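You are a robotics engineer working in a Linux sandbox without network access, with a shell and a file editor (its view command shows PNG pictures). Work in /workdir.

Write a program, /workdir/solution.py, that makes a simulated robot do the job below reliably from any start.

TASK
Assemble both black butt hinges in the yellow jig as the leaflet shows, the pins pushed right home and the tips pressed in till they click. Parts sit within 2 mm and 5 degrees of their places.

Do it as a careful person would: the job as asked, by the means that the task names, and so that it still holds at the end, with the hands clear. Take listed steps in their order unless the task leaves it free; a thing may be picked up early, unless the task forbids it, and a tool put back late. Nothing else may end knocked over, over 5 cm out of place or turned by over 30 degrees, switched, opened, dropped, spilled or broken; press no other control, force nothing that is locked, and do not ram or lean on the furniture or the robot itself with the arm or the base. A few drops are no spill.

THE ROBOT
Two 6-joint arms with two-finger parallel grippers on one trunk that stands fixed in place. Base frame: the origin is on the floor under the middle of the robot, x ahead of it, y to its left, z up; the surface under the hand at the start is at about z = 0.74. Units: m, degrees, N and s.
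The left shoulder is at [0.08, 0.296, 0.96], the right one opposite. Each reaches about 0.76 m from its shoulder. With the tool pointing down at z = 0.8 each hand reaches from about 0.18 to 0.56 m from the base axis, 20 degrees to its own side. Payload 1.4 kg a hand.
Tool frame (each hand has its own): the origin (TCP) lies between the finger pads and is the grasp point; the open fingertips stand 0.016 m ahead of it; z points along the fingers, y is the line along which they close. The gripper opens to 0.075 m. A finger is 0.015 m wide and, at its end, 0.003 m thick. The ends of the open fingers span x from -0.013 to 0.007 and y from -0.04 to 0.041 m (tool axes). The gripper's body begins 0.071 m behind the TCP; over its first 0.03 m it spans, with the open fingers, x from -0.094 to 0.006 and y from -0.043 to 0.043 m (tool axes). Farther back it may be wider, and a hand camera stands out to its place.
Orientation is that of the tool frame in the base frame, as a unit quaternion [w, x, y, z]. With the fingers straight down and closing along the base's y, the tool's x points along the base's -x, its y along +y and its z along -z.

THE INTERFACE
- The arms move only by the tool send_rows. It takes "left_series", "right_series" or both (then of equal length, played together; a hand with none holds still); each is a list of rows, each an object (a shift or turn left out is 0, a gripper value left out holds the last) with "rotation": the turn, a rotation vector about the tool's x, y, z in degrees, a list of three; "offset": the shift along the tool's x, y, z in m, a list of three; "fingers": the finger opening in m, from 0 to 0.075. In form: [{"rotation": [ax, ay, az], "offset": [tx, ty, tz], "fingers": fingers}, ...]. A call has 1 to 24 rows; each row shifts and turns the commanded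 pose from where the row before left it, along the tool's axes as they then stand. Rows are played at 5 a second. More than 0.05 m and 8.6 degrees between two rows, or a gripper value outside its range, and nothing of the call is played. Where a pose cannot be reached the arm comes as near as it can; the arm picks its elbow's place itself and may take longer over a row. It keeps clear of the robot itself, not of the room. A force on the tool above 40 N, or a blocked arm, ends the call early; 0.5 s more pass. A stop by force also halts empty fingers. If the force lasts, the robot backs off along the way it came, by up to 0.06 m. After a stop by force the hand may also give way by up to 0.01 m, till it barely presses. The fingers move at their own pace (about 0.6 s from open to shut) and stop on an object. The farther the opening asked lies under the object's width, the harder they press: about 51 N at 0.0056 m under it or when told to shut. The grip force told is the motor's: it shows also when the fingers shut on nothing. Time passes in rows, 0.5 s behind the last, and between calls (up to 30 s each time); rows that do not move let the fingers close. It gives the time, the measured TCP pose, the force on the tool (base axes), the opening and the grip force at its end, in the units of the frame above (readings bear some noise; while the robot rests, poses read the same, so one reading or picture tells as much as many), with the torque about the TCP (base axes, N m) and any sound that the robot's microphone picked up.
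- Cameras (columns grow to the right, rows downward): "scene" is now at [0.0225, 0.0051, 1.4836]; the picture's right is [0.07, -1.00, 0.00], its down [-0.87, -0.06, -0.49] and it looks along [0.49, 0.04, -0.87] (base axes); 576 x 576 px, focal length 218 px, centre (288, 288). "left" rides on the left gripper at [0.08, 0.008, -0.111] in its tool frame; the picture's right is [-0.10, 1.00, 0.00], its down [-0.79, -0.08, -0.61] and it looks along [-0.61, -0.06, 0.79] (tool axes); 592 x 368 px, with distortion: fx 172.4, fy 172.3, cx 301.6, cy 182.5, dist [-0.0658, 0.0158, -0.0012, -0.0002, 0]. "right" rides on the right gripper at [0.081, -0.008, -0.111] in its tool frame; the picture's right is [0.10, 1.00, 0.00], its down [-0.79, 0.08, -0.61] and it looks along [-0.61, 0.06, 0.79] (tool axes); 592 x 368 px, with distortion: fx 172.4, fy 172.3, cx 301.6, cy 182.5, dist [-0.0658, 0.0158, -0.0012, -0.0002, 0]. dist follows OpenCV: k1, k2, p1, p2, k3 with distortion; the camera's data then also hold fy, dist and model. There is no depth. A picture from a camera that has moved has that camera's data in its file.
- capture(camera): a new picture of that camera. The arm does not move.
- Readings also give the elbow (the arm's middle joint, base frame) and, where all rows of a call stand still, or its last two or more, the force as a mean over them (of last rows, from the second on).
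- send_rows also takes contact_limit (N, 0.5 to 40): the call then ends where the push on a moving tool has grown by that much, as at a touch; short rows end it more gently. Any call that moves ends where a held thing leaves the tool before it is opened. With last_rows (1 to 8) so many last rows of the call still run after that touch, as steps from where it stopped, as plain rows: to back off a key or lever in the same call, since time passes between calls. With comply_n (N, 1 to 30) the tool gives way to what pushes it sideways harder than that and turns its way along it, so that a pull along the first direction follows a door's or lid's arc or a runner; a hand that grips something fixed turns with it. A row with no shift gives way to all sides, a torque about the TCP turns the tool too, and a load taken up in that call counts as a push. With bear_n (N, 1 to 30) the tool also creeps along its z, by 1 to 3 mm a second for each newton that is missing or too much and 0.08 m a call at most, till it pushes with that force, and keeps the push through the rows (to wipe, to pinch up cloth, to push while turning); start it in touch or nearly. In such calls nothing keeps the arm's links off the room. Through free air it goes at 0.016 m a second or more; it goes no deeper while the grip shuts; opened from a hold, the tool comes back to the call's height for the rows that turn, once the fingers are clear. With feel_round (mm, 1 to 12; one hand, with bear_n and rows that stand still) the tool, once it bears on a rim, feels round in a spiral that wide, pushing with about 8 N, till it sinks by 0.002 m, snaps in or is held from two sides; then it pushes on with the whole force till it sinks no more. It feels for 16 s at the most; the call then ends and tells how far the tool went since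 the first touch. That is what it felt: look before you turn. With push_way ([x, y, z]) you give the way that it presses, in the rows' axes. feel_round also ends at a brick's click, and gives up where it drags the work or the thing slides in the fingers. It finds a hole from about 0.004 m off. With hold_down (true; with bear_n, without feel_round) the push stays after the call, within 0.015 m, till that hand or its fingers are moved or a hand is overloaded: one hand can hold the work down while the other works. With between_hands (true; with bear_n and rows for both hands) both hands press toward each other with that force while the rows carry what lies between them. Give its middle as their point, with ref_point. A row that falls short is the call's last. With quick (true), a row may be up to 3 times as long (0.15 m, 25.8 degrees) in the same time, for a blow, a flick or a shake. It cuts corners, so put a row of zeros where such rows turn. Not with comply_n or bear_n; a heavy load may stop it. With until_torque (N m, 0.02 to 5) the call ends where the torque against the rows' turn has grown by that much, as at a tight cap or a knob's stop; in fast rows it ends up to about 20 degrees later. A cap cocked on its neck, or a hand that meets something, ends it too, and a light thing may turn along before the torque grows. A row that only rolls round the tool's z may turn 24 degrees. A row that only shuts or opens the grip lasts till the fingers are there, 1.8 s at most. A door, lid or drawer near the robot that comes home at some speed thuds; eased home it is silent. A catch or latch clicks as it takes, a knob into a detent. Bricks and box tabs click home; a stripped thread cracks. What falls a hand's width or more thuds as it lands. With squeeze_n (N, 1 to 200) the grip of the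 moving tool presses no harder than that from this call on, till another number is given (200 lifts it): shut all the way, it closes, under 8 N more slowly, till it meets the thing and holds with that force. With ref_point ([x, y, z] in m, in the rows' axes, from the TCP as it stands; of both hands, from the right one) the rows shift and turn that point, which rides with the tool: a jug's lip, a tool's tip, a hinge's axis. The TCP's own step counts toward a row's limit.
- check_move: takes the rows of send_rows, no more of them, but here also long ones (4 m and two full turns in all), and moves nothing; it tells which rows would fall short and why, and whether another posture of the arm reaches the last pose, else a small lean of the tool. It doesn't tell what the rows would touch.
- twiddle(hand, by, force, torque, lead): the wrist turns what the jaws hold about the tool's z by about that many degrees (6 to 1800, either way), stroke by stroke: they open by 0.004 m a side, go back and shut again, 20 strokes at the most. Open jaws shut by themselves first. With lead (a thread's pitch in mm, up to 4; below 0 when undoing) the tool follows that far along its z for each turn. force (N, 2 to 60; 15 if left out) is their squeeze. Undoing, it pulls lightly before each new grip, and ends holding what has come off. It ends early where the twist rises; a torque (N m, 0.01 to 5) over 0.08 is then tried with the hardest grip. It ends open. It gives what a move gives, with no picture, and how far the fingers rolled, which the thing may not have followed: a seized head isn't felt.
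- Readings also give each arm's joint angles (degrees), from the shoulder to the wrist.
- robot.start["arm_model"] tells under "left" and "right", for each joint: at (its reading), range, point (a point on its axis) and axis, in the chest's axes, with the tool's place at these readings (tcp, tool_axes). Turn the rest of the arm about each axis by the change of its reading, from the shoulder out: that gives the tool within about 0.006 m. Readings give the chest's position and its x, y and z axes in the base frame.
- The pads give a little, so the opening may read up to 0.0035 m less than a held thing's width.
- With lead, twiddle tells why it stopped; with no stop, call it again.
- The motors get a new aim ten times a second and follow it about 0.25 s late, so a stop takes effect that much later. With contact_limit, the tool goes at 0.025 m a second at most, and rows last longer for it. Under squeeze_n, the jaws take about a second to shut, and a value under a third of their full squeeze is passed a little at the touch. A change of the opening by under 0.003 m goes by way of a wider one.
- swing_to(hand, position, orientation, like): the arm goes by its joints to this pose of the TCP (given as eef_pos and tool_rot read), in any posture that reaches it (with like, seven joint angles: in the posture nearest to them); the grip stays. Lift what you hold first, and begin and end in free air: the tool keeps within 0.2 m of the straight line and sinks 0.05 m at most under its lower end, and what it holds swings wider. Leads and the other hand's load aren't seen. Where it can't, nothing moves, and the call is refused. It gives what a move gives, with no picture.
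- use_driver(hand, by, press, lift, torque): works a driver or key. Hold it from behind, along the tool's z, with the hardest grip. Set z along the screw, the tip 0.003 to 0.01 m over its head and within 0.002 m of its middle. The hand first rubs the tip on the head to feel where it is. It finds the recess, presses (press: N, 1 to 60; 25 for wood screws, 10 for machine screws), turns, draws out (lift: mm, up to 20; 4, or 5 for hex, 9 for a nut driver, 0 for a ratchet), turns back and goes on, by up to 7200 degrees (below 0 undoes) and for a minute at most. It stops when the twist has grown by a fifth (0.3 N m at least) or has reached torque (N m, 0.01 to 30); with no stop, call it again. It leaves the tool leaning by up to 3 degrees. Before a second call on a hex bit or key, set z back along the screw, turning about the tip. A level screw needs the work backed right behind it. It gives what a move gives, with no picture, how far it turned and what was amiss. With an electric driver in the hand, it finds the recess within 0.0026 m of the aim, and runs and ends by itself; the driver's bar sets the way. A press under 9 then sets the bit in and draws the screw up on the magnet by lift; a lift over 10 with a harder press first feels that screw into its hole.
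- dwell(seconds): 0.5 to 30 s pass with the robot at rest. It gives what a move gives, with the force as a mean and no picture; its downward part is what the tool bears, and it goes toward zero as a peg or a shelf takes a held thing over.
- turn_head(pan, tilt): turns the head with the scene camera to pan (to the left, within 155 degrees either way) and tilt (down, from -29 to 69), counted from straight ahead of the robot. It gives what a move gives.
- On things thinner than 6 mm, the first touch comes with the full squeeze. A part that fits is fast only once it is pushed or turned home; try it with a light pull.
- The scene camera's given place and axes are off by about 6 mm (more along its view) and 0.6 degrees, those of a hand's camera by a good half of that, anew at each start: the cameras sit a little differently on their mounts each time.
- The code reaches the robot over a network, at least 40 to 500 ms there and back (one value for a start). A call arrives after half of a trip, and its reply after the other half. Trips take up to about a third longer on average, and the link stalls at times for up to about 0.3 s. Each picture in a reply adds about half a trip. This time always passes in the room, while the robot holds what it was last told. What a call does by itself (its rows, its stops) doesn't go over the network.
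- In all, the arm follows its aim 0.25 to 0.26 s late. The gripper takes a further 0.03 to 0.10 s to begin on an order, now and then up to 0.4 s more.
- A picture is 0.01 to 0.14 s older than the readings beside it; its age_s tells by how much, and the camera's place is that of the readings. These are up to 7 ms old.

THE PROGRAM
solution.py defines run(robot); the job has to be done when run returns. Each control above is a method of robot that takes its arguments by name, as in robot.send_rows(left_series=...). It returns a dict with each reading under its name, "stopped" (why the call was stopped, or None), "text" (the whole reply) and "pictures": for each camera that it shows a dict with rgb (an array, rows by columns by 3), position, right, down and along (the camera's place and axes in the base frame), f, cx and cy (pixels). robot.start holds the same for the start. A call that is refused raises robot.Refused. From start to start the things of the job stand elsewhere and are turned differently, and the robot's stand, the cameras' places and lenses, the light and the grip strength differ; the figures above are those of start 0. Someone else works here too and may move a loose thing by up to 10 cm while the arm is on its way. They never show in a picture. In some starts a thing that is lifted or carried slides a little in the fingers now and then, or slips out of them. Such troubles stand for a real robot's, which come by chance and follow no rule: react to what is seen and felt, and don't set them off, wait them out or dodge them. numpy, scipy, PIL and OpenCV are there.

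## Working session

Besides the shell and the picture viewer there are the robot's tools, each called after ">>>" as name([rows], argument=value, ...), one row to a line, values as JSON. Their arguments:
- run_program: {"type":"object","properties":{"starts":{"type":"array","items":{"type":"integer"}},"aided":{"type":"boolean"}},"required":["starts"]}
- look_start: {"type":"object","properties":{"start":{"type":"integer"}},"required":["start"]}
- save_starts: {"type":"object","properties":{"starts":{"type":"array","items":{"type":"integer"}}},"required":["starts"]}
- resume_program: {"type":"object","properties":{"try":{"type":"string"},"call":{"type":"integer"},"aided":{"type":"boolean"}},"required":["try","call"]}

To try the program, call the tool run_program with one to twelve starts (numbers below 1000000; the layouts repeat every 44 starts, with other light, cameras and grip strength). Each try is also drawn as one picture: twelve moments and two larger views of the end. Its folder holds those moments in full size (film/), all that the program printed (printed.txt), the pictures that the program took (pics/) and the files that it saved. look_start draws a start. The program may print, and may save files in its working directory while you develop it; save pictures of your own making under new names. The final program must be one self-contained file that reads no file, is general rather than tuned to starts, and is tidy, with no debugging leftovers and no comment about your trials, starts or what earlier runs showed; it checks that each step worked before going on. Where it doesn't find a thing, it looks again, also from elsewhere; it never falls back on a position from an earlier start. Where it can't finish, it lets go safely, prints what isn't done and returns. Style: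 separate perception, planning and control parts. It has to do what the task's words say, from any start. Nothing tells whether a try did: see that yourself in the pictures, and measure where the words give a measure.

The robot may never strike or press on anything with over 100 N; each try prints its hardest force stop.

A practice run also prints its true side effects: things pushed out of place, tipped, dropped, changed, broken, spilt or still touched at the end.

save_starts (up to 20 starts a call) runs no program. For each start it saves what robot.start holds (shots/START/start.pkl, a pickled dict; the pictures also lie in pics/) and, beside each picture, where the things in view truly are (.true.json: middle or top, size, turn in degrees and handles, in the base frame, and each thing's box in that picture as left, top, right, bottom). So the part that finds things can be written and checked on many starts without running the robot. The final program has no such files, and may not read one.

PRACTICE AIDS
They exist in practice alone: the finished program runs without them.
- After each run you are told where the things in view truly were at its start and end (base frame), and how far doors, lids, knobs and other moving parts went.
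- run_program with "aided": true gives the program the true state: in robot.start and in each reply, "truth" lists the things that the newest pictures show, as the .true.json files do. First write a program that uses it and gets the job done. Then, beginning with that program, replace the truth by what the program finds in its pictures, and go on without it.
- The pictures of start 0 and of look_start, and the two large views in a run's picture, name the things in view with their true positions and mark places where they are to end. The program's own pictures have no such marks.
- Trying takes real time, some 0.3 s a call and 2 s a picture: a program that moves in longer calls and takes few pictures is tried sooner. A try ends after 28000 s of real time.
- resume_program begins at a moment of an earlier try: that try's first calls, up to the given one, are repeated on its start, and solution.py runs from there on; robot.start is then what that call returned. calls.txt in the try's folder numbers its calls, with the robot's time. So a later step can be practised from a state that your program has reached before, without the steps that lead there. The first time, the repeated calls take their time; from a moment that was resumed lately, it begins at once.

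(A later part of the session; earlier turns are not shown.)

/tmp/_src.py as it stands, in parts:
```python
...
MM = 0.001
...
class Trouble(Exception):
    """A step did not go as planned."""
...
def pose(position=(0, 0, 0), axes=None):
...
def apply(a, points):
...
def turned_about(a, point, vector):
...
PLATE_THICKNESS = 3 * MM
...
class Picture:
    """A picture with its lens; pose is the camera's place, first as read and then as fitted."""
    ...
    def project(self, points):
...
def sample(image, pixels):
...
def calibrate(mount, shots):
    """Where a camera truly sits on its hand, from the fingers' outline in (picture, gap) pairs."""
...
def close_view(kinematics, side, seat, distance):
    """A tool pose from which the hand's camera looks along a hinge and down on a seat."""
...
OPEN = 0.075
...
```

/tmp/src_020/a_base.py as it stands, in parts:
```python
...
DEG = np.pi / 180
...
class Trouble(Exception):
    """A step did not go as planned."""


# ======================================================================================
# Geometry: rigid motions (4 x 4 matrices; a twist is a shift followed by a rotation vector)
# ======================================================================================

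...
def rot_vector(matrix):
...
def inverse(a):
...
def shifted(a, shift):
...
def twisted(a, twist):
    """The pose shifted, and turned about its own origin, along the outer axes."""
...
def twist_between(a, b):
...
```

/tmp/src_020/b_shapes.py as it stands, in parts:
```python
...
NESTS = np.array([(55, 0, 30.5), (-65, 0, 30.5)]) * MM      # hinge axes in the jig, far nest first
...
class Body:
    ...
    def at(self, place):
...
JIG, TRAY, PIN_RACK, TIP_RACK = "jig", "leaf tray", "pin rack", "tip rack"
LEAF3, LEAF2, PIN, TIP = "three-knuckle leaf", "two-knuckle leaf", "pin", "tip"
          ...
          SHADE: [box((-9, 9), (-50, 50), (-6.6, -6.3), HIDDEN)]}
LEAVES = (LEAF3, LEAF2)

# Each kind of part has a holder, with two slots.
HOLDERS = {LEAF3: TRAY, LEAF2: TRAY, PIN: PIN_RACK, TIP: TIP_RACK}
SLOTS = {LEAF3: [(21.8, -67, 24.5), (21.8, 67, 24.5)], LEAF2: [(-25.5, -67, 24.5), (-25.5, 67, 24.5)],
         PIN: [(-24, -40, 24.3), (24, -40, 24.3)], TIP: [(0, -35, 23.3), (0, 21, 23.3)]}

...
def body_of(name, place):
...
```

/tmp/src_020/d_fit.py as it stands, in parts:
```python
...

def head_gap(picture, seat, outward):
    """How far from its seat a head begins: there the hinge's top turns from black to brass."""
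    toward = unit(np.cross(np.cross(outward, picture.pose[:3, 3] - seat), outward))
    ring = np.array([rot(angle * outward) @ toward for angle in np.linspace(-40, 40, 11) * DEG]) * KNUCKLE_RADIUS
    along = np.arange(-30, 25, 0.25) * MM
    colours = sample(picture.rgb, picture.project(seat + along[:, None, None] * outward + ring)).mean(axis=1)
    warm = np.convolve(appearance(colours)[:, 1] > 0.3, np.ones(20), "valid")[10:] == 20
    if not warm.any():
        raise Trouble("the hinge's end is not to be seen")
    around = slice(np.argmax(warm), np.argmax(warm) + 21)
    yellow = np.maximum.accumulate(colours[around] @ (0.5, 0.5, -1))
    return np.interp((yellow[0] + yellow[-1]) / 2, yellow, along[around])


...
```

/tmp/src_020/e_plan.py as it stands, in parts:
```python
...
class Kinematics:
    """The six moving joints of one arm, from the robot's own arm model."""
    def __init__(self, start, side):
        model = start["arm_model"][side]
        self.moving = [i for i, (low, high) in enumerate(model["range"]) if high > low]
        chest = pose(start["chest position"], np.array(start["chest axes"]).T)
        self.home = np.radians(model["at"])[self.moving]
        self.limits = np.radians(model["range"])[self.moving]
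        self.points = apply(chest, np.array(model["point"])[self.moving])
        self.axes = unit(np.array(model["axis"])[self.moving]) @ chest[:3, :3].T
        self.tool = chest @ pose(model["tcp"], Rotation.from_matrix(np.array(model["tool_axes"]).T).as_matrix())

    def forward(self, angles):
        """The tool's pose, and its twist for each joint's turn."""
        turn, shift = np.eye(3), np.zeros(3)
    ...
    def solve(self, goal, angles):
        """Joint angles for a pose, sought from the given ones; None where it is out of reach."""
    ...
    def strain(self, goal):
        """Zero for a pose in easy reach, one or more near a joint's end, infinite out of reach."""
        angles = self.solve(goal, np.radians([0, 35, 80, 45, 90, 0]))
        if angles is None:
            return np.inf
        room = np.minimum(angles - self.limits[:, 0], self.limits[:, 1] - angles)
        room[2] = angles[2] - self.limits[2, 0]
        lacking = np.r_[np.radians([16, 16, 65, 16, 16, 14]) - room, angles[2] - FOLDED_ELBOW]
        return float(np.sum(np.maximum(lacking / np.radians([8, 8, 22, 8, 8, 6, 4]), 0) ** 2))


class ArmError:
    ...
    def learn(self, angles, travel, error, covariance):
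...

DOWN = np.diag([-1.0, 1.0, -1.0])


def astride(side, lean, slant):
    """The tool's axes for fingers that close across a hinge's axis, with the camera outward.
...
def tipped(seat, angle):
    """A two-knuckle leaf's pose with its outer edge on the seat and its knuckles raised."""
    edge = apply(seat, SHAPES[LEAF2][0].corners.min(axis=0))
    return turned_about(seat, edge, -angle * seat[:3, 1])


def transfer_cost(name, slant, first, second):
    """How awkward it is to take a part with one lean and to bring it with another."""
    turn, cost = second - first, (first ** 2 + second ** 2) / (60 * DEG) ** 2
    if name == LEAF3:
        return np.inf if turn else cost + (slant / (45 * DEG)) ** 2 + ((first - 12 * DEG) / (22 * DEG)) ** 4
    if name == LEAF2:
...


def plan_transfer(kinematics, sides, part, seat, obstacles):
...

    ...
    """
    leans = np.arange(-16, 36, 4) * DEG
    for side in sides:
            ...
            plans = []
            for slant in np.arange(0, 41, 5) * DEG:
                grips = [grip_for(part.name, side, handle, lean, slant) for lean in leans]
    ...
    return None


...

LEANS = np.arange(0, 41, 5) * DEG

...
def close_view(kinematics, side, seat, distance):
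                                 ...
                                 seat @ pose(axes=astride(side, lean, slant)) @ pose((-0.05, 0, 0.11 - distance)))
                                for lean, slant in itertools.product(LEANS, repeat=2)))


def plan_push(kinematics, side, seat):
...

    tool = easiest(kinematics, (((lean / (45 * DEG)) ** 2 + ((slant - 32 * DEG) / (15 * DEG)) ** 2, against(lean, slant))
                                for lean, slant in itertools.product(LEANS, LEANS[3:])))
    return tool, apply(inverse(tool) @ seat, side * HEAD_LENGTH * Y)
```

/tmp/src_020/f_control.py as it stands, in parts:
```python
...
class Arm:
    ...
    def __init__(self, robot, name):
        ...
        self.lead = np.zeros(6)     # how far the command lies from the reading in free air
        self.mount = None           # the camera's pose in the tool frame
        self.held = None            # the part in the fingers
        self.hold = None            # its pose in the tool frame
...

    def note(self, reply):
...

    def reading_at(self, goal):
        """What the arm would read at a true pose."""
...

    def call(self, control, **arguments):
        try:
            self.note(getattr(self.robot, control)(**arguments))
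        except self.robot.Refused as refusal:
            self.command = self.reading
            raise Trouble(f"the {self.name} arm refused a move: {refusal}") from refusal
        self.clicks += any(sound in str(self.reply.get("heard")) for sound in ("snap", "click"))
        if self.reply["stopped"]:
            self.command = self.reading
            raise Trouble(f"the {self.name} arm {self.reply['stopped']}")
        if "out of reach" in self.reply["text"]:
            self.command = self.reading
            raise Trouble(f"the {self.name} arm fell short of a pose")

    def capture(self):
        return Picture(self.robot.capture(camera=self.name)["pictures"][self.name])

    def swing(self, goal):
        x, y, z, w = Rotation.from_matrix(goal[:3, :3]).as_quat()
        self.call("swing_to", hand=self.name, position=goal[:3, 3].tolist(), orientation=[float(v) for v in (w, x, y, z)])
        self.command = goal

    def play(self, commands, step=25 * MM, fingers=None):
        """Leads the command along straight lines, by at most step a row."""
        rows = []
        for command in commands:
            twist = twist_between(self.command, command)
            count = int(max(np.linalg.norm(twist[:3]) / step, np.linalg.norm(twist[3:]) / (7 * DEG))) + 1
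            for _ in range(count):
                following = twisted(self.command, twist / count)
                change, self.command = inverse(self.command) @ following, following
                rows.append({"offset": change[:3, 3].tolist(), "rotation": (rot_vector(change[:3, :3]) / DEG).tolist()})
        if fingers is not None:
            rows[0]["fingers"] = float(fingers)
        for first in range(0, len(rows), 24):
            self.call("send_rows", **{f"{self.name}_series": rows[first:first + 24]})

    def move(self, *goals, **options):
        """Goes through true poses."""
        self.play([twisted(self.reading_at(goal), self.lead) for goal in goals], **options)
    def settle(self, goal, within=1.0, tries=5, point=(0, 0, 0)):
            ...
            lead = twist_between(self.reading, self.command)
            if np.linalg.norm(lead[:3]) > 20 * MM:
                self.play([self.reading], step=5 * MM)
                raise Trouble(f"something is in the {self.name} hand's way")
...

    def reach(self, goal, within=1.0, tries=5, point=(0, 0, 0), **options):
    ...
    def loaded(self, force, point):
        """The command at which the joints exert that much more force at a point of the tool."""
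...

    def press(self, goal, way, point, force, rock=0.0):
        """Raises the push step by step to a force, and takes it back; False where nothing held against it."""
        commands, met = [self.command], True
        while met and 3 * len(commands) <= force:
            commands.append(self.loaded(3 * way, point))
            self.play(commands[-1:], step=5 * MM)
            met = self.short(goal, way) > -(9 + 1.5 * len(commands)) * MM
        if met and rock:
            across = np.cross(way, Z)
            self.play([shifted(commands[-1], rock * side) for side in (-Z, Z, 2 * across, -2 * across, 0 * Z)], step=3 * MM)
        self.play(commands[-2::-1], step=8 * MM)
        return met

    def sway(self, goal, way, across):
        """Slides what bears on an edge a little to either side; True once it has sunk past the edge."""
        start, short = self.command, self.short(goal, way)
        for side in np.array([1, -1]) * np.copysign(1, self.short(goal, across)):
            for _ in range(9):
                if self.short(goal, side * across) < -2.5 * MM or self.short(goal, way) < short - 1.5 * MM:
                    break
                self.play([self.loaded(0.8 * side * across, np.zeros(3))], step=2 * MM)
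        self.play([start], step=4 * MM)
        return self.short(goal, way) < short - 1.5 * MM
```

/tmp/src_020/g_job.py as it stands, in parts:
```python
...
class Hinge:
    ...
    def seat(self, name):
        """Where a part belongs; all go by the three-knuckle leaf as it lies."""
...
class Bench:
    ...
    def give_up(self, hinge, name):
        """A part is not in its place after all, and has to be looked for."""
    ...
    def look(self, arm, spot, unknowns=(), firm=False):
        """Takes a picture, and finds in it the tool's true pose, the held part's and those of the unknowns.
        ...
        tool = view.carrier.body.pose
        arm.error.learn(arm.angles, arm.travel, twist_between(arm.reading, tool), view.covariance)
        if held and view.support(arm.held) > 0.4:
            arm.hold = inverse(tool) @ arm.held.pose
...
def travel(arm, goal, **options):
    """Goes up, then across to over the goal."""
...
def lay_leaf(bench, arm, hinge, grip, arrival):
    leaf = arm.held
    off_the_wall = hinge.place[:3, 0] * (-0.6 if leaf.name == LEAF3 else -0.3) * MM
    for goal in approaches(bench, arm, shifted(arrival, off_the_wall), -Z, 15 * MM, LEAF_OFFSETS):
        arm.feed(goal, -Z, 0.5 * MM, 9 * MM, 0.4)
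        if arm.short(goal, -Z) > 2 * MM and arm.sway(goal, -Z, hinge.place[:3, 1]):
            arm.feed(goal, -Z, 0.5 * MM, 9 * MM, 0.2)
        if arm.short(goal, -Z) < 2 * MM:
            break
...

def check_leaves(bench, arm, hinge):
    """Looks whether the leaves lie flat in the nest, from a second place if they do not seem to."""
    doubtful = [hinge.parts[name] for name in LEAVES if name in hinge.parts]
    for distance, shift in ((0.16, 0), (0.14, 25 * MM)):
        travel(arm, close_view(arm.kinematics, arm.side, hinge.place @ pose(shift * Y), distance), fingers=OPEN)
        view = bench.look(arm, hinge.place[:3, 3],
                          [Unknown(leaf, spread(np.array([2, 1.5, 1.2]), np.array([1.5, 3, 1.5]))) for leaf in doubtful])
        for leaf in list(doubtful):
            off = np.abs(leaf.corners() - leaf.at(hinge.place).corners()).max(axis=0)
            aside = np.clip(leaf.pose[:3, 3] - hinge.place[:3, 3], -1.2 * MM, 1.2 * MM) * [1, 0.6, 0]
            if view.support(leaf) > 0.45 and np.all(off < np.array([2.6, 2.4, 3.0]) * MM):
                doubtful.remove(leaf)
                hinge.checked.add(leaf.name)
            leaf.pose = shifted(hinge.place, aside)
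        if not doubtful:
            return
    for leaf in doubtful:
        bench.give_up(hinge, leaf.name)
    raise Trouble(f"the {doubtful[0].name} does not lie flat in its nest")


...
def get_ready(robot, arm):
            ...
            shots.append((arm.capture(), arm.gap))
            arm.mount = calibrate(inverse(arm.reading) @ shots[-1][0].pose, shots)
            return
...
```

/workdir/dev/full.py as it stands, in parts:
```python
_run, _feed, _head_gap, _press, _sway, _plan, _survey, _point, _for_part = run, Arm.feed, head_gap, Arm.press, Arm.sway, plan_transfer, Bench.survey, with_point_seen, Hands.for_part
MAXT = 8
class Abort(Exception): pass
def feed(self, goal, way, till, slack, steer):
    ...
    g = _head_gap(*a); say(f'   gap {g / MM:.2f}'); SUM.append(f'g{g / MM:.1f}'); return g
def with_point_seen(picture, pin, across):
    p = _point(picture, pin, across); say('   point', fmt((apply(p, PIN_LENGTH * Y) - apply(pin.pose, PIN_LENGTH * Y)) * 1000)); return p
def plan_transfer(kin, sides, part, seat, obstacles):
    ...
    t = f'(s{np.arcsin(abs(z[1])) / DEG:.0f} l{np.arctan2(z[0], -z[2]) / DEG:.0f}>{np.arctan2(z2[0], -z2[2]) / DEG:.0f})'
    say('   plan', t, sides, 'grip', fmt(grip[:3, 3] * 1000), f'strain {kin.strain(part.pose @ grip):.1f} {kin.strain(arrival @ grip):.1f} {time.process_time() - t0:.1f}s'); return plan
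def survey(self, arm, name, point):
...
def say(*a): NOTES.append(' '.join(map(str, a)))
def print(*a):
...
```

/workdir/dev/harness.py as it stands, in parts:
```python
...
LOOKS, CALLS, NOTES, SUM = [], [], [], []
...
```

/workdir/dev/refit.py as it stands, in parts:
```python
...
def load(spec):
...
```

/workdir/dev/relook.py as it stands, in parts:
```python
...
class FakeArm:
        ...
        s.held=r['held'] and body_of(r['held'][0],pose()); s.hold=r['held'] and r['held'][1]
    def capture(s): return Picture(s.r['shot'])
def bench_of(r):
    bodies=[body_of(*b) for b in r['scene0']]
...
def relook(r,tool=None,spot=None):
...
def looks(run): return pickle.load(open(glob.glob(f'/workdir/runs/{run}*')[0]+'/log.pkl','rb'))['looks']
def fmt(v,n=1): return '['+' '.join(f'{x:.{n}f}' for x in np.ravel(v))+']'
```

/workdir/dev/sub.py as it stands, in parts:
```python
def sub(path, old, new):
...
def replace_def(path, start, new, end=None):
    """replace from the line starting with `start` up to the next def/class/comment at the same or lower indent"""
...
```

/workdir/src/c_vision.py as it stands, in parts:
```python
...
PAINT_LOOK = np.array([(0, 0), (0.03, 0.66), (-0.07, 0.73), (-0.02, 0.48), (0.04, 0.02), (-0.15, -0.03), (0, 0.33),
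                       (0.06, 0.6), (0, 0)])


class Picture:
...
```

View /tmp/a.png

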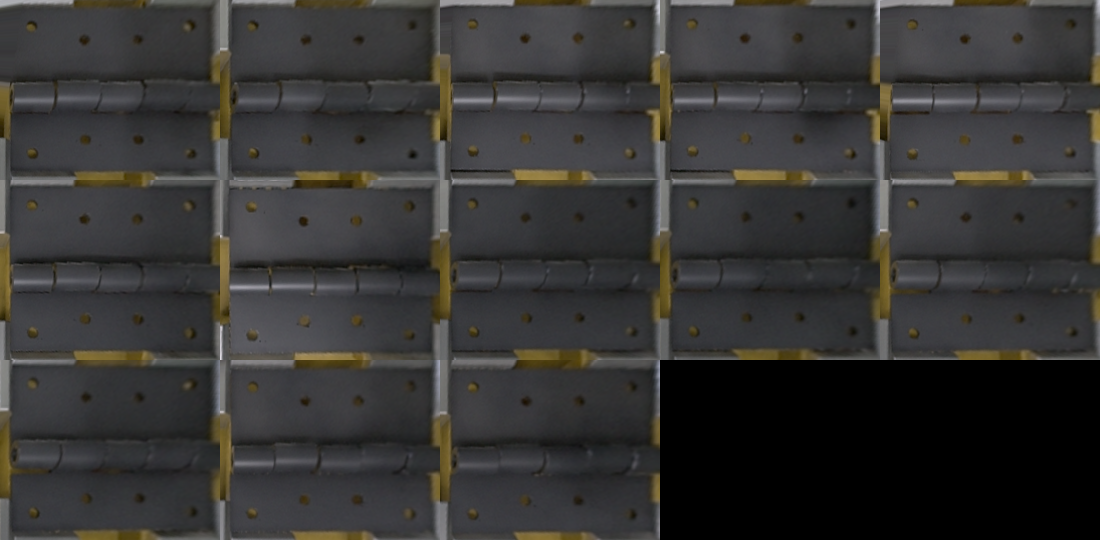

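```bash
cd /workdir; python3 - <<'E'
import sys; sys.path.insert(0,'dev')
from sub import *
# --- screw holes
sub('src/b_shapes.py','''LEAVES = (LEAF3, LEAF2)
''','''LEAVES = (LEAF3, LEAF2)

# The screw holes of a leaf, the two next to its knuckles first.
SCREW_HOLES = {name: np.array([(inner, 13.1, -4.3), (inner, -13.1, -4.3), (outer, 39.1, -4.3), (outer, -39.1, -4.3)]) * MM
               for name, inner, outer in ((LEAF3, 30.2, 37.1), (LEAF2, -19.8, -26.5))}
''')
sub('src/d_fit.py','''def head_gap(''','''def hole_offsets(picture, leaf):
    """How far from their places a leaf's screw holes are seen, in its own axes; infinite where there is none."""
    steps = np.arange(-4.5, 4.6, 0.25) * MM
    patch = np.stack(np.broadcast_arrays(steps[:, None], steps, 0), -1)
    offsets = []
    for hole in SCREW_HOLES[leaf.name]:
        colours = np.log(np.maximum(sample(picture.rgb, picture.project(apply(leaf.pose, hole + patch))), 0) + 20)
        change = cv2.GaussianBlur(np.linalg.norm(colours - np.median(colours, axis=(0, 1)), axis=2), (0, 0), 3)
        offsets.append(patch[change > 0.7 * change.max()].mean(axis=0) if change.max() > 3 * np.median(change)
                       else np.full(3, np.inf))
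    return np.array(offsets)


def head_gap(''')
replace_def('src/g_job.py','def check_leaves(','''
def check_leaves(bench, arm, hinge):
    """Sees by their screw holes whether the leaves lie flat in the nest, from a second place if they do not seem to."""
    doubtful = [hinge.parts[name] for name in LEAVES if name in hinge.parts]
    for distance, shift in ((0.15, 0), (0.13, -20 * MM)):
        travel(arm, close_view(arm.kinematics, arm.side, hinge.place @ pose(shift * Y), distance), fingers=OPEN)
        picture = bench.look(arm, hinge.place[:3, 3]).picture
        for leaf in list(doubtful):
            offsets = hole_offsets(picture, leaf.at(hinge.place))
            near = np.all(np.abs(offsets) < 1.9 * MM, axis=1)
            if near[:2].any() and near.sum() > 1:
                leaf.pose = hinge.place @ pose(np.median(offsets[near], axis=0))
                doubtful.remove(leaf)
                hinge.checked.add(leaf.name)
        if not doubtful:
            return
    for leaf in doubtful:
        bench.give_up(hinge, leaf.name)
    raise Trouble(f"the {doubtful[0].name} does not lie flat in its nest")
''')
E
cat > dev/t_holes2.py <<'E'
import sys; sys.path.insert(0,'/workdir/dev')
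from relook import *
for run in sys.argv[1:]:
    for i,r in enumerate(looks(run)):
        if r['where']!='check_leaves' or 'tool' not in r: continue
        r=dict(r); r['unknowns0']=r['unknowns']; r['unknowns']=[]
        if 'spot' not in r: r['spot']=r['unknowns0'][-1][1][:3,3]
        view,b,arm=relook(r); p=view.picture
        jig=b.fixtures[JIG].pose; seat=min((jig@pose(n) for n in NESTS),key=lambda s:np.linalg.norm(s[:3,3]-r['spot']))
        print(run[-7:],i,' | '.join(' '.join(fmt(o[:2]*1000) if np.isfinite(o[0]) else '-' for o in hole_offsets(p,body_of(n,seat))) for n in LEAVES))
E
python3 dev/t_holes2.py 018_start1 020_start0 020_start39
```

```text
_start1 8 [-1.6 -0.8] [-0.7 -1.1] [-0.7 -1.0] [-0.9 -1.9] | - [-0.1 -3.6] [-3.8 3.8] [-4.2 -0.2]
_start1 33 [-1.0 0.0] [-0.4 -0.9] [0.1 -0.0] [-0.2 -1.1] | [-0.2 -0.7] [-0.4 -0.8] [-1.0 -0.5] [-0.7 -1.6]
_start1 34 [-0.8 -0.8] [-0.4 -1.0] [0.2 -1.3] [-0.2 -1.6] | [-0.2 -1.9] [-0.2 -1.9] [-0.5 -1.1] [-1.1 -1.6]
_start1 93 [0.0 -0.2] [0.2 -0.8] [0.6 -0.5] [0.5 -1.9] | - [-0.0 -3.9] [-3.8 3.6] [-3.9 -3.7]
_start1 130 [0.1 -0.3] [0.5 -0.8] [0.5 -0.5] [0.8 -1.6] | [0.7 -0.7] [0.3 -1.0] [0.0 -0.4] [-1.1 -2.0]
_start1 131 [0.2 -0.2] [0.6 -0.9] [0.9 -0.4] [0.6 -1.2] | [0.6 -0.8] [0.2 -1.0] [0.4 -0.4] [-1.0 -1.9]
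_start1 160 [-0.2 -0.3] [0.3 -0.7] [0.5 -0.5] [0.8 -1.5] | [-0.1 -0.2] [0.2 -0.3] [-1.4 -0.3] [-0.6 -1.5]
_start0 10 [-0.3 0.1] [0.1 -0.6] [0.4 -0.0] [-0.2 -0.5] | [2.5 4.0] [-0.2 -3.7] [-4.0 2.5] [-4.0 -3.3]
_start0 19 [-0.3 0.1] [0.2 -0.6] [0.2 -0.1] [-0.1 -0.1] | [0.2 -0.7] [-0.1 -1.0] [-0.4 -0.2] [-0.7 -1.8]
_start0 47 [-1.3 -0.4] [-1.0 -0.8] [-1.1 -0.1] [-0.9 -1.7] | [3.1 4.0] - [-4.0 3.4] [-4.1 -3.2]
_start0 58 [-1.0 0.3] [-0.7 -0.1] [-1.5 0.4] [-0.3 -1.3] | [-1.5 -0.9] [-0.6 -0.4] [-1.9 -0.1] [-1.6 -1.2]
start39 8 [0.4 -0.6] [0.9 -1.4] [1.1 -0.5] [0.6 -1.2] | - [-0.2 -3.6] [-4.0 2.7] [-3.9 -3.8]
start39 18 [0.5 -0.6] [0.8 -1.2] [1.0 -0.6] [1.1 -1.3] | [0.5 -1.7] [0.6 -1.8] [0.1 -0.9] [0.1 -2.4]
start39 19 [0.8 -0.9] [1.3 -1.3] [1.3 -1.0] [0.8 -1.1] | [0.9 -1.6] [0.9 -1.8] [0.3 -1.1] [0.6 -1.8]
start39 54 [0.6 -0.7] [0.6 -1.2] [1.3 -0.6] [0.7 -1.7] | [0.1 -1.5] [0.4 -1.8] [-0.8 -1.0] [-0.2 -2.3]
start39 55 [0.7 -0.8] [0.7 -1.3] [1.3 -0.5] [-0.3 1.1] | [0.4 -1.7] [0.6 -1.7] [-0.5 -1.2] [0.3 -2.1]
start39 85 [-1.4 -0.3] [-0.6 -1.3] [-0.6 -0.5] [-0.8 -1.5] | - [-0.1 -3.8] [-4.0 3.2] -
start39 102 [-1.5 -0.5] [-0.7 -1.2] [-0.6 -0.6] [0.2 -1.3] | [-0.1 0.1] [-0.2 -0.4] [-0.7 0.1] [-0.6 -1.0]
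start39 103 [-1.4 -0.7] [-1.0 -1.8] [-0.9 -0.7] [-0.8 -2.2] | [-0.7 -0.8] [-0.7 -0.7] [-1.1 -0.5] [-1.0 -1.8]
```

```bash
cd /workdir; python3 - <<'E'
import sys; sys.path.insert(0,'dev')
from sub import *
replace_def('src/d_fit.py','def hole_offsets(','''
def hole_offsets(picture, leaf):
    """How far from their places the jig's yellow shows through a leaf's screw holes; infinite where it does not."""
    steps = np.arange(-4.5, 4.6, 0.25) * MM
    patch = np.stack(np.broadcast_arrays(steps[:, None], steps, 0), -1)
    offsets = []
    for hole in SCREW_HOLES[leaf.name]:
        yellow = sample(picture.rgb, picture.project(apply(leaf.pose, hole + patch))) @ YELLOWNESS
        yellow = cv2.GaussianBlur(yellow - np.median(yellow), (0, 0), 2)
        peak = yellow.max()
        offsets.append(patch[yellow > 0.5 * peak].mean(axis=0) if peak > 3 + 3 * np.median(np.abs(yellow))
                       else np.full(3, np.inf))
    return np.array(offsets)
''')
sub('src/d_fit.py','colours[around] @ (0.5, 0.5, -1))','colours[around] @ YELLOWNESS)')
sub('src/c_vision.py','''(0.06, 0.6), (0, 0)])
''','''(0.06, 0.6), (0, 0)])
YELLOWNESS = (0.5, 0.5, -1)     # weights of red, green and blue
''')
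E
python3 dev/t_holes2.py 018_start1 020_start0 020_start39
```

```text
_start1 8 [-1.7 -0.6] [-1.6 -0.4] [-2.0 -0.2] [-1.6 -0.3] | - [-0.3 -3.4] - -
_start1 33 [-1.1 -0.0] [-1.1 0.1] [-1.2 0.6] [-0.8 0.4] | [-0.4 -0.3] [-0.4 -0.3] [-0.1 0.1] [-0.1 -0.1]
_start1 34 [-1.0 -0.5] [-0.9 -0.4] [-1.0 0.2] - | [-0.1 -0.5] [-0.1 -0.7] [0.0 -0.3] [-0.2 -0.8]
_start1 93 [0.1 -0.2] [-0.1 -0.2] [0.3 0.0] [-0.0 -0.0] | - [-0.1 -3.5] - -
_start1 130 [0.2 -0.6] [0.0 -0.5] [0.3 -0.2] [0.5 0.4] | [0.5 -0.7] [0.2 -0.6] [1.4 -0.4] [-0.2 -0.1]
_start1 131 [0.2 -0.2] [0.4 -0.0] [0.3 0.2] [0.1 -0.1] | [0.7 -0.4] [0.2 -0.5] [1.2 -0.2] [-0.1 -0.1]
_start1 160 [-0.1 -0.6] [0.0 -0.2] [0.0 -0.0] [0.2 -0.4] | [-0.2 -0.2] [0.1 -0.2] [-0.2 -0.1] [0.7 0.1]
_start0 10 [-0.3 -0.2] [-0.3 0.2] [-0.4 0.2] [-0.4 0.4] | - [-0.1 -3.4] - -
_start0 19 [-0.3 -0.2] [-0.3 0.2] [-0.2 0.1] [-0.4 0.5] | [0.3 -0.3] [0.3 -0.3] [0.5 -0.4] [-0.1 0.0]
_start0 47 [-1.0 -0.7] [-1.1 -0.5] [-0.4 -0.7] [-1.0 -0.3] | - [0.3 -3.7] - -
_start0 58 [-0.7 -0.1] [-0.6 0.2] [-0.4 0.1] [-0.5 0.4] | [-0.6 -0.2] [-0.3 0.0] [-0.5 -0.3] [-0.4 0.1]
start39 8 [0.4 -0.2] [0.1 0.1] [0.2 0.2] - | - - - -
start39 18 [0.4 -0.1] [0.2 -0.0] [0.2 0.1] - | [0.7 -0.5] [0.7 -0.5] [0.8 -0.5] [0.9 -0.4]
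start39 19 [0.7 -0.1] [0.2 -0.0] [0.4 -0.0] - | [0.8 -0.7] [0.9 -0.6] [0.8 -0.5] -
start39 54 [0.4 -0.5] [-0.2 0.1] [0.4 0.3] - | [0.1 -0.5] [0.4 -0.5] [-0.0 -0.4] [0.7 -0.4]
start39 55 [0.4 -0.6] - [0.3 0.1] [-0.2 0.4] | [0.2 -0.6] [0.6 -0.6] [0.1 -0.5] [0.6 -0.5]
start39 85 [-1.3 -0.7] [-1.5 -0.1] [-1.3 -0.2] [-1.4 -0.0] | - [-0.2 -3.5] - -
start39 102 [-1.1 -0.6] [-1.4 -0.4] [-1.2 -0.3] [-0.8 0.0] | [-0.2 -0.2] [-0.1 0.0] [0.1 -0.1] [-0.4 0.2]
start39 103 [-1.2 -0.8] [-1.4 -0.5] [-1.2 -0.2] - | [-0.4 -0.1] [-0.1 -0.4] [-0.2 -0.3] [-0.5 -0.1]
```

```bash
cd /workdir; python3 - <<'E'
import sys; sys.path.insert(0,'dev')
from sub import *
sub('src/g_job.py','near = np.all(np.abs(offsets) < 1.9 * MM, axis=1)','near = np.all(np.abs(offsets[:, :2]) < np.array([2.8, 1.7]) * MM, axis=1)')
sub('src/a_base.py','''    """A step did not go as planned."""
''','''    """A step did not go as planned."""


class Blocked(Trouble):
    """The arm stopped because it could not follow its command."""
''')
# --- reach with the wrist's error
sub('src/e_plan.py','''        self.tool = chest @ pose(model["tcp"], Rotation.from_matrix(np.array(model["tool_axes"]).T).as_matrix())
''','''        self.tool = chest @ pose(model["tcp"], Rotation.from_matrix(np.array(model["tool_axes"]).T).as_matrix())
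        self.wrist = apply(inverse(self.tool), self.points[3])      # in the tool frame
        self.wrist_error = np.zeros(3)                              # how far it truly lies from where it is read
''')
sub('src/e_plan.py','''        """Zero for a pose in easy reach, one or more near a joint's end, infinite out of reach."""
        angles = self.solve(goal, np.radians([0, 35, 80, 45, 90, 0]))''','''        """Zero for a true pose in easy reach, one or more near a joint's end, infinite out of reach."""
        angles = self.solve(shifted(goal, -self.wrist_error), np.radians([0, 35, 80, 45, 90, 0]))''')
sub('src/e_plan.py','np.radians([8, 8, 22, 8, 8, 6, 4])','np.radians([8, 8, 14, 8, 8, 6, 4])')
sub('src/e_plan.py','leans = np.arange(-16, 36, 4) * DEG','leans = np.arange(-16, 50, 4) * DEG')
sub('src/e_plan.py','((first - 12 * DEG) / (22 * DEG)) ** 4','((first - 12 * DEG) / (28 * DEG)) ** 4')
sub('src/e_plan.py','LEANS = np.arange(0, 41, 5) * DEG','LEANS = np.arange(0, 51, 5) * DEG\nSLANTS = np.arange(0, 41, 5) * DEG')
sub('src/e_plan.py','for slant in np.arange(0, 41, 5) * DEG:','for slant in SLANTS:')
sub('src/e_plan.py','itertools.product(LEANS, repeat=2)','itertools.product(LEANS, SLANTS)')
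sub('src/e_plan.py','itertools.product(LEANS, LEANS[3:])','itertools.product(LEANS, SLANTS[3:])')
sub('src/e_plan.py','LEANS = np.arange(0, 51, 5) * DEG\nSLANTS = np.arange(0, 41, 5) * DEG\n\n\n','')
sub('src/e_plan.py','DOWN = np.diag([-1.0, 1.0, -1.0])\n','DOWN = np.diag([-1.0, 1.0, -1.0])\nLEANS = np.arange(0, 51, 5) * DEG\nSLANTS = np.arange(0, 41, 5) * DEG\n')
# --- control
sub('src/f_control.py','''        self.mount = None           # the camera's pose in the tool frame
''','''        self.told_mount = inverse(self.reading) @ Picture(robot.start["pictures"][name]).pose
        self.mount = None           # the camera's true pose in the tool frame
''')
sub('src/f_control.py','''    def reading_at(self, goal):''','''    def learn(self, tool, covariance):
        """Takes in where a picture shows the tool to be."""
        self.error.learn(self.angles, self.travel, twist_between(self.reading, tool), covariance)
        self.kinematics.wrist_error = apply(tool - self.reading, self.kinematics.wrist)

    def reading_at(self, goal):''')
replace_def('src/f_control.py','    def call(self','''
    def call(self, control, **arguments):
        try:
            self.note(getattr(self.robot, control)(**arguments))
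        except self.robot.Refused as refusal:
            self.command = twisted(self.reading, self.lead)
            raise Trouble(f"the {self.name} arm refused a move: {refusal}") from refusal
        self.clicks += any(sound in str(self.reply.get("heard")) for sound in ("snap", "click"))
        if stop := self.reply["stopped"] or ("out of reach" in self.reply["text"] and "fell short of a pose"):
            self.command = self.reading
            raise (Blocked if "blocked" in stop else Trouble)(f"the {self.name} arm {stop}")
''')
replace_def('src/f_control.py','    def capture(self','''
    def capture(self):
        """A picture, whose camera data also tell where the arm has come to rest."""
        picture = Picture(self.robot.capture(camera=self.name)["pictures"][self.name])
        self.reading = picture.pose @ inverse(self.told_mount)
        return picture
''')
replace_def('src/f_control.py','    def play(self','''
    def play(self, commands, step=25 * MM, fingers=None):
        """Leads the command along straight lines, by at most step a row; a long way ends slowly."""
        rows = []
        for command in commands:
            twist = twist_between(self.command, command)
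            count = int(max(np.linalg.norm(twist[:3]) / step, np.linalg.norm(twist[3:]) / (7 * DEG))) + 1
            ease = [0.55, 0.3, 0.15] if step > 10 * MM and count > 1 else [1]
            for share in [1] * (count - 1) + ease:
                following = twisted(self.command, twist * share / count)
                change, self.command = inverse(self.command) @ following, following
                rows.append({"offset": change[:3, 3].tolist(), "rotation": (rot_vector(change[:3, :3]) / DEG).tolist()})
        if fingers is not None:
            rows[0]["fingers"] = float(fingers)
        for first in range(0, len(rows), 24):
            self.call("send_rows", **{f"{self.name}_series": rows[first:first + 24]})
''')
sub('src/f_control.py','''            if np.linalg.norm(lead[:3]) > 20 * MM:
                self.play([self.reading], step=5 * MM)''','''            if np.linalg.norm((lead - self.lead)[:3]) > 32 * MM:
                self.play([twisted(self.reading, self.lead)], step=5 * MM)''')
replace_def('src/f_control.py','    def press(self','''
    def press(self, goal, way, point, force, rock=0.0):
        """Raises the push step by step till a force or a click, and takes it back; False where nothing held against it."""
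        commands, met, clicks = [self.command], True, self.clicks
        try:
            while met and 3 * len(commands) <= force and self.clicks == clicks:
                commands.append(self.loaded(3 * way, point))
                self.play(commands[-1:], step=5 * MM)
                met = self.short(goal, way) > -(9 + 1.5 * len(commands)) * MM
            if met and rock and self.clicks == clicks:
                across = np.cross(way, Z)
                self.play([shifted(commands[-1], rock * side) for side in (-Z, Z, 2 * across, -2 * across, 0 * Z)],
                          step=3 * MM)
            self.play(commands[-2::-1], step=8 * MM)
        except Blocked:
            self.play(commands[:1], step=3 * MM)
        return met
''')
replace_def('src/f_control.py','    def sway(self','''
    def sway(self, goal, way, across):
        """Slides what bears on an edge a little to either side; True once it has sunk past the edge."""
        start, short = self.command, self.short(goal, way)
        for side in np.array([1, -1]) * np.copysign(1, self.short(goal, across)):
            for _ in range(14):
                if self.short(goal, side * across) < -5 * MM or self.short(goal, way) < short - 1.5 * MM:
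                    break
                self.play([self.loaded(0.8 * side * across + 0.1 * way, np.zeros(3))], step=2 * MM)
        self.play([start], step=4 * MM)
        return self.short(goal, way) < short - 1.5 * MM
''')
sub('src/g_job.py','''        arm.error.learn(arm.angles, arm.travel, twist_between(arm.reading, tool), view.covariance)
''','''        arm.learn(tool, view.covariance)
''')
sub('src/g_job.py','arm.mount = calibrate(inverse(arm.reading) @ shots[-1][0].pose, shots)','arm.mount = calibrate(arm.told_mount, shots)')
sub('dev/relook.py',"    def capture(s): return Picture(s.r['shot'])","    def capture(s): return Picture(s.r['shot'])\n    def learn(s,*a): pass")
E
grep -n "wrist\b" src/e_plan.py | head; python3 - <<'E'
import sys; sys.path.insert(0,'/workdir/dev')
from relook import *
s=pickle.load(open('/workdir/shots/0/start.pkl','rb')); k=Kinematics(s,'left'); print(k.wrist*1000, apply(inverse(k.tool),k.points)*1000)
E
```

```text
22:        self.wrist = apply(inverse(self.tool), self.points[3])      # in the tool frame
[ -43.96354656   -0.02451521 -240.26182796] [[ 248.12365754   53.48897933   46.28476704]
 [ 228.48851176   49.87631797    5.35470806]
 [ 203.56584022   45.40748736 -257.38362183]
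 [ -43.96354656   -0.02451521 -240.26182796]
 [ -82.85226485   -7.15786737 -166.32115663]
 [ -44.01669606   -0.00097592 -130.96175192]]
```

```bash
cd /workdir; python3 - <<'E'
import sys; sys.path.insert(0,'dev')
from sub import *
sub('src/g_job.py','(-0.6 if leaf.name == LEAF3 else -0.3) * MM','(-0.4 if leaf.name == LEAF3 else 0.4) * MM')
sub('src/g_job.py','''        if arm.short(goal, -Z) > 2 * MM and arm.sway(goal, -Z, hinge.place[:3, 1]):
            arm.feed(goal, -Z, 0.5 * MM, 9 * MM, 0.2)
        if arm.short(goal, -Z) < 2 * MM:''','''        if arm.short(goal, -Z) > 2.5 * MM and arm.sway(goal, -Z, hinge.place[:3, 1]):
            arm.feed(goal, -Z, 0.5 * MM, 9 * MM, 0.2)
        if arm.short(goal, -Z) < 3 * MM:''')
sub('src/e_plan.py','''    return turned_about(seat, edge, -angle * seat[:3, 1])''','''    return shifted(turned_about(seat, edge, -angle * seat[:3, 1]), PLATE_THICKNESS * np.sin(angle) * seat[:3, 0])''')
sub('dev/full.py','''def with_point_seen(''','''_holes = hole_offsets
def hole_offsets(p, leaf):
    o = _holes(p, leaf); say('   holes', leaf.name[:3], ' '.join(fmt(x[:2] * 1000) if np.isfinite(x[0]) else '-' for x in o)); return o
def with_point_seen(''')
sub('dev/full.py','''    say('   plan', t, sides,''','''    if part.name == LEAF2: SUM.append(t)
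    say('   plan', t, sides,''')
sub('dev/full.py','MAXT = 8','MAXT = 5')
E
python3 dev/build.py dev/full.py
```

```text
97861
```

>>> run_program(starts=[25,17], aided=true)

```text
start 25: the program ran to its end; ended at 174 s after 88 calls; force stops 0; side effects: none; picture: runs/022_start25/film.png
truly, at the start (base frame, m): three-knuckle leaf middle [0.597, 0.297, 0.764], turned 8.0 degrees; two-knuckle leaf middle [0.514, 0.297, 0.764], turned 179.0 degrees; button-head pin middle [0.531, -0.402, 0.764], turned 10.0 degrees; three-knuckle leaf middle [0.597, 0.163, 0.764], turned 8.0 degrees; two-knuckle leaf middle [0.514, 0.163, 0.764], turned 179.0 degrees; button-head pin middle [0.579, -0.402, 0.764], turned 10.0 degrees; button tip middle [0.415, 0.196, 0.763], turned 90.0 degrees; button tip middle [0.415, 0.14, 0.763], turned 90.0 degrees
truly, at the end (base frame, m): three-knuckle leaf middle [0.597, 0.297, 0.764], turned 8.0 degrees; two-knuckle leaf middle [0.514, 0.297, 0.764], turned 179.0 degrees; button-head pin middle [0.531, -0.402, 0.764], turned 10.0 degrees; three-knuckle leaf middle [0.601, 0.163, 0.764], turned 8.0 degrees; two-knuckle leaf middle [0.514, 0.163, 0.764], turned 179.0 degrees; button-head pin middle [0.579, -0.402, 0.764], turned 10.0 degrees; button tip middle [0.415, 0.196, 0.763], turned 90.0 degrees; button tip middle [0.415, 0.14, 0.763], turned 90.0 degrees; leaflet middle [0.819, -0.137, 0.873], turned -89.0 degrees
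|3 none <the leaf tray is not where the left camera should see it> stray noplan noplan <no grip reaches the one at [0.623 0.183 0.761]> stray slid2mm1d@L10 <the jig is not where the left camera should see it> |3 stray noplan noplan <no grip reaches the one at [0.646 0.323 0.753]> <the leaf tray is not where the left camera should see it> stray noplan noplan <no grip reaches the one at [0.636 0.183 0.758]> stray noplan noplan <no grip reaches the one at [0.632 0.159 0.753]> <the leaf tray is not where the left camera should see it> <the leaf tray is not where the left camera should see it> none <no three-knuckle leaf can be taken> |3 ABORT calls=88 t=174.1

start 17: the program ran to its end; ended at 668 s after 524 calls; force stops 0; side effects: none; picture: runs/022_start17/film.png
truly, at the start (base frame, m): three-knuckle leaf middle [0.597, 0.247, 0.764], turned 8.0 degrees; two-knuckle leaf middle [0.514, 0.247, 0.764], turned 179.0 degrees; button-head pin middle [0.531, -0.452, 0.764], turned 10.0 degrees; three-knuckle leaf middle [0.581, 0.113, 0.764], turned 9.0 degrees; two-knuckle leaf middle [0.514, 0.113, 0.764], turned 179.0 degrees; button-head pin middle [0.579, -0.452, 0.764], turned 10.0 degrees; button tip middle [0.415, 0.146, 0.763], turned 90.0 degrees; button tip middle [0.415, 0.09, 0.763], turned 90.0 degrees
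truly, at the end (base frame, m): three-knuckle leaf middle [0.598, 0.249, 0.764], turned -6.0 degrees; two-knuckle leaf middle [0.514, 0.247, 0.764], turned 179.0 degrees; button-head pin middle [0.531, -0.452, 0.764], turned 10.0 degrees; three-knuckle leaf middle [0.625, -0.12, 0.77], turned 1.0 degrees; two-knuckle leaf middle [0.591, -0.12, 0.77], turned -179.0 degrees; button-head pin middle [0.579, -0.452, 0.764], turned 10.0 degrees; button tip middle [0.415, 0.146, 0.763], turned 90.0 degrees; button tip middle [0.415, 0.09, 0.763], turned 90.0 degrees
|3 stray slid3mm1d@L5 6! sway- 8! sway+ <the three-knuckle leaf does not lie flat in its nest> |3 stray <something is in the left hand's way> slid6mm2d@L19 |3 slid2mm1d@L26 |2 (s40 l8>36) slid3mm0d@L36 6! sway+ <the three-knuckle leaf does not lie flat in its nest> |3 none none <a place is out of the arm's reach> none none noplan noplan noplan <no three-knuckle leaf can be taken> |3 noplan slid2mm0d@L73 noplan slid2mm1d@L80 noplan <no three-knuckle leaf can be taken> |3 ABORT calls=524 t=667.8
```

```bash
cd /workdir; cut -c1-230 runs/022_start25/notes.txt | head -8; echo; sed 's/ tilt90 z\[[^]]*\]//g; s/ [0-9.]*s$//' runs/022_start17/notes.txt | cut -c1-330 | head -24; python3 dev/show.py 022_start25 1.2 0 1 -c 0,0,592,300
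```

```text
=== three-knuckle leaf c5 t=3.2
L0 c7 survey l surprise[-19.0 2.6 54.6 5.8 -5.8 -0.4] sup 0.47/161 0.3s
L1 c10 survey l surprise[-18.9 12.7 -3.3 -2.4 -1.1 1.5] sup 0.46/173 0.2s
>> three-knuckle leaf: the leaf tray is not where the left camera should see it
L3 c15 survey l surprise[7.5 6.3 -19.5 -4.0 3.2 -1.8] sup 0.56/314 0.4s
L4 c18 survey l surprise[-7.5 -3.8 -8.0 -1.7 -0.9 -1.4] sup 0.44/264 0.3s
   see three-knuckle leaf [622.6 183.4 761.2] yaw -1.4 tilt 0.0 False  TRUE[47 233 24] err[30.2 18.5 0.5] tilt90 z[0.758, 0.771] 3.8s
   no plan [1]

=== three-knuckle leaf c5 t=3.0
L0 c7 survey l surprise[-10.7 3.1 5.6 -2.5 -3.2 4.0] sup 0.82/196
L1 c9 survey l surprise[-0.4 -0.7 -0.3 -0.1 -0.1 0.1] sup 0.84/199
   see three-knuckle leaf [585.0 253.1 761.2] yaw 0.3 tilt 0.0 True  TRUE[47 367 24] err[-1.6 0.4 0.5]
   see three-knuckle leaf [570.3 119.4 761.2] yaw 1.0 tilt 0.0 False  TRUE[31 233 24] err[-0.7 0.7 0.5]
   plan (s35 l36>36) [1] grip [-6.5 5.1 8.9] strain 0.0 5.8
L2 c11 take l surprise[-5.2 2.0 0.9 -0.5 -0.6 -0.3] sup 0.96/253 0.70/83 moved[0.8 0.1 -0.0 0.0 0.0 0.1] TRUE[31 233 24] err[0.1 0.9 0.5]
L3 c13 take l surprise[-0.4 1.0 -1.8 0.3 -0.2 -0.2] sup 0.89/250 0.77/70 moved[-0.6 -0.6 -0.0 0.0 0.0 -0.1] TRUE[31 233 24] err[-0.5 0.3 0.5]
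L4 c15 take l surprise[0.7 3.9 -1.7 0.3 -0.2 -0.1] sup 0.78/237 0.83/71 moved[-0.3 -0.4 -0.0 0.0 0.0 0.0] TRUE[31 233 24] err[-0.8 -0.1 0.5]
L5 c27 take l surprise[0.3 1.6 -2.3 0.1 -0.0 0.2] sup 0.98/208 0.81/62 slid[-0.5 -2.5 0.5 0.2 1.0 -0.0] TRUE[31 232 58] err[-0.7 0.3 -0.3]
L6 c30 approaches l surprise[-4.9 4.6 -6.5 0.3 0.1 -0.6] sup 0.85/933 0.96/64 slid[-0.0 -0.2 -0.0 0.1 0.0 0.0] injig[-6.0 5.8 23.4 0.9 0.3 -0.7] TRUE[69 6 54] err[-0.4 -0.4 -0.2] tilt89 z[0.787, 0.801]
L7 c33 approaches l surprise[-1.7 1.5 -3.6 0.3 0.2 -0.3] sup 0.86/899 0.96/64 slid[0.0 -0.0 -0.1 -0.1 -0.0 -0.1] injig[-0.7 2.3 16.2 -0.1 -0.0 -0.1] TRUE[74 3 47] err[-0.1 -0.8 -0.3]
L8 c36 approaches l surprise[-0.3 2.0 -1.7 0.1 0.0 -0.0] sup 0.85/885 0.96/64 slid[-0.1 0.0 0.0 0.1 0.0 0.1] injig[-0.4 2.5 13.1 0.2 0.3 0.1] TRUE[74 3 44] err[0.2 -0.5 -0.5]
   feed False c38-44 short 6.0 till 0.5 miss [1.6 -1.1 6.0 -0.5 -0.7 -0.2] F [-0.8 -0.2 -1.0] lead [4 -3 4 -1 -1 0]
   sway False [2.5 -0.3 5.4]F[-1 -0 1] [2.6 0.2 5.3]F[-1 -2 0] [2.9 0.2 5.1]F[-3 1 0] [2.9 1.4 5.1]F[-2 -2 1] [2.6 1.9 4.5]F[-2 -2 1] [1.5 -2.0 5.5]F[-0 -1 0]
L9 c56 approaches l surprise[0.3 0.9 -0.4 0.1 -0.0 -0.1] sup 0.84/1010 0.96/63 slid[0.1 -0.1 -0.0 0.2 0.3 0.1] injig[-1.1 -0.1 32.0 0.3 0.2 -0.4] TRUE[73 1 63] err[0.5 -1.2 -0.6]
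L10 c60 approaches l surprise[0.1 1.3 -1.2 0.1 0.1 -0.2] sup 0.82/917 0.96/63 slid[-0.0 -0.0 -0.1 0.0 -0.1 0.1] injig[0.1 3.3 19.4 0.0 -0.3 0.1] TRUE[75 4 50] err[-0.3 -0.7 0.0]
L11 c64 approaches l surprise[0.6 1.8 -1.6 0.2 0.1 0.0] sup 0.86/897 0.96/60 slid[-0.1 0.1 0.1 -0.0 0.2 -0.0] injig[0.7 3.4 16.0 0.2 0.1 0.1] TRUE[75 4 47] err[0.3 -0.5 -0.6]
   feed False c67-72 short 7.9 till 0.5 miss [3.0 0.5 7.9 -0.4 -0.6 0.2] F [-6.1 4.5 1.1] lead [4 -4 5 -1 -1 -0]
   sway True [0.2 -4.6 6.6]F[-1 0 -1] [-2.0 -6.8 5.4]F[0 1 -1] [0.6 -2.3 4.8]F[5 -4 -3]
   feed False c75-81 short 0.5 till 0.5 miss [0.4 -2.4 0.5 -0.3 -0.4 -0.1] F [-3.4 0.5 1.5] lead [6 2 -2 -0 -1 0]
L12 c87 check_leaves l surprise[0.5 3.8 -3.0 0.0 0.1 -0.3] sup 0.66/784
   holes thr - - - -
L13 c92 check_leaves l surprise[1.4 2.6 -2.9 -0.0 -0.0 -0.0] sup 0.51/939
```

View /tmp/a.png

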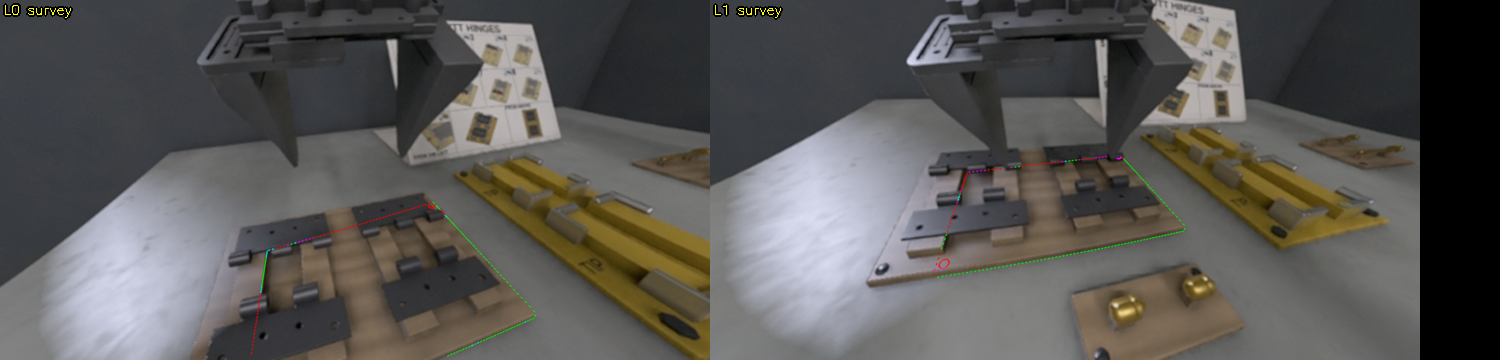

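```bash
cd /workdir; python3 - <<'E'
import sys; sys.path.insert(0,'dev')
from relook import *
from scipy.optimize import least_squares
for run in ['022_start17','020_start17','020_start39','020_start0']:
    d=pickle.load(open(f'runs/{run}/log.pkl','rb')); calls={c[0]:c for c in d['calls']}
    L=[l for l in d['looks'] if l['arm']=='left']
    def rd(l):
        n=l['call']
        while 'left_eef_pos' not in calls[n][3]: n-=1
        r=calls[n][3]; w,x,y,z=r['left_tool_rot']; return pose(r['left_eef_pos'],Rotation.from_quat([x,y,z,w]).as_matrix())
    R=[rd(l) for l in L]; P=[pose(l['shot']['position'],Rotation.from_matrix(np.column_stack([l['shot'][k] for k in ('right','down','along')])).as_matrix()) for l in L]
    M0=inverse(R[0])@P[0]
    def res(x,world=True): return np.array([twist_between(twisted(r@twisted(M0,x[:6]/U),x[6:]/U*world),p)*U*[1,1,1,3,3,3] for r,p in zip(R,P)])
    for world in (0,1):
        s=least_squares(lambda x:res(x,world).ravel(),np.zeros(12),loss='soft_l1',f_scale=.2); n=np.linalg.norm(res(s.x,world)[:,:3],axis=1)
        print(run,world,fmt(s.x[6:],2),fmt(twisted(M0,s.x[:6]/U)[:3,3]*1000),np.percentile(n,[50,75,90,100]).round(2))
E
```

```text
022_start17 0 [0.00 0.00 0.00 0.00 0.00 0.00] [81.2 8.8 -110.6] [0.75 1.02 1.5  1.89]
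022_start17 1 [1.16 0.82 -0.07 0.07 -0.05 -0.02] [80.4 7.8 -110.8] [0.4  0.61 0.89 1.6 ]
020_start17 0 [0.00 0.00 0.00 0.00 0.00 0.00] [80.9 8.9 -110.7] [1.01 1.71 3.59 6.44]
020_start17 1 [1.51 0.11 -1.77 0.14 -0.05 -0.01] [80.2 8.2 -112.7] [0.5  0.88 2.93 6.61]
020_start39 0 [0.00 0.00 0.00 0.00 0.00 0.00] [81.8 7.1 -111.7] [0.48 0.87 1.44 2.64]
020_start39 1 [-0.85 1.63 -0.32 -0.03 0.04 -0.05] [80.3 7.9 -111.0] [0.36 0.62 0.92 1.96]
020_start0 0 [0.00 0.00 0.00 0.00 0.00 0.00] [80.6 6.2 -110.9] [0.44 0.63 1.23 2.81]
020_start0 1 [-1.81 0.02 -0.52 0.01 0.14 0.11] [80.3 8.0 -111.3] [0.34 0.44 0.64 1.24]
```

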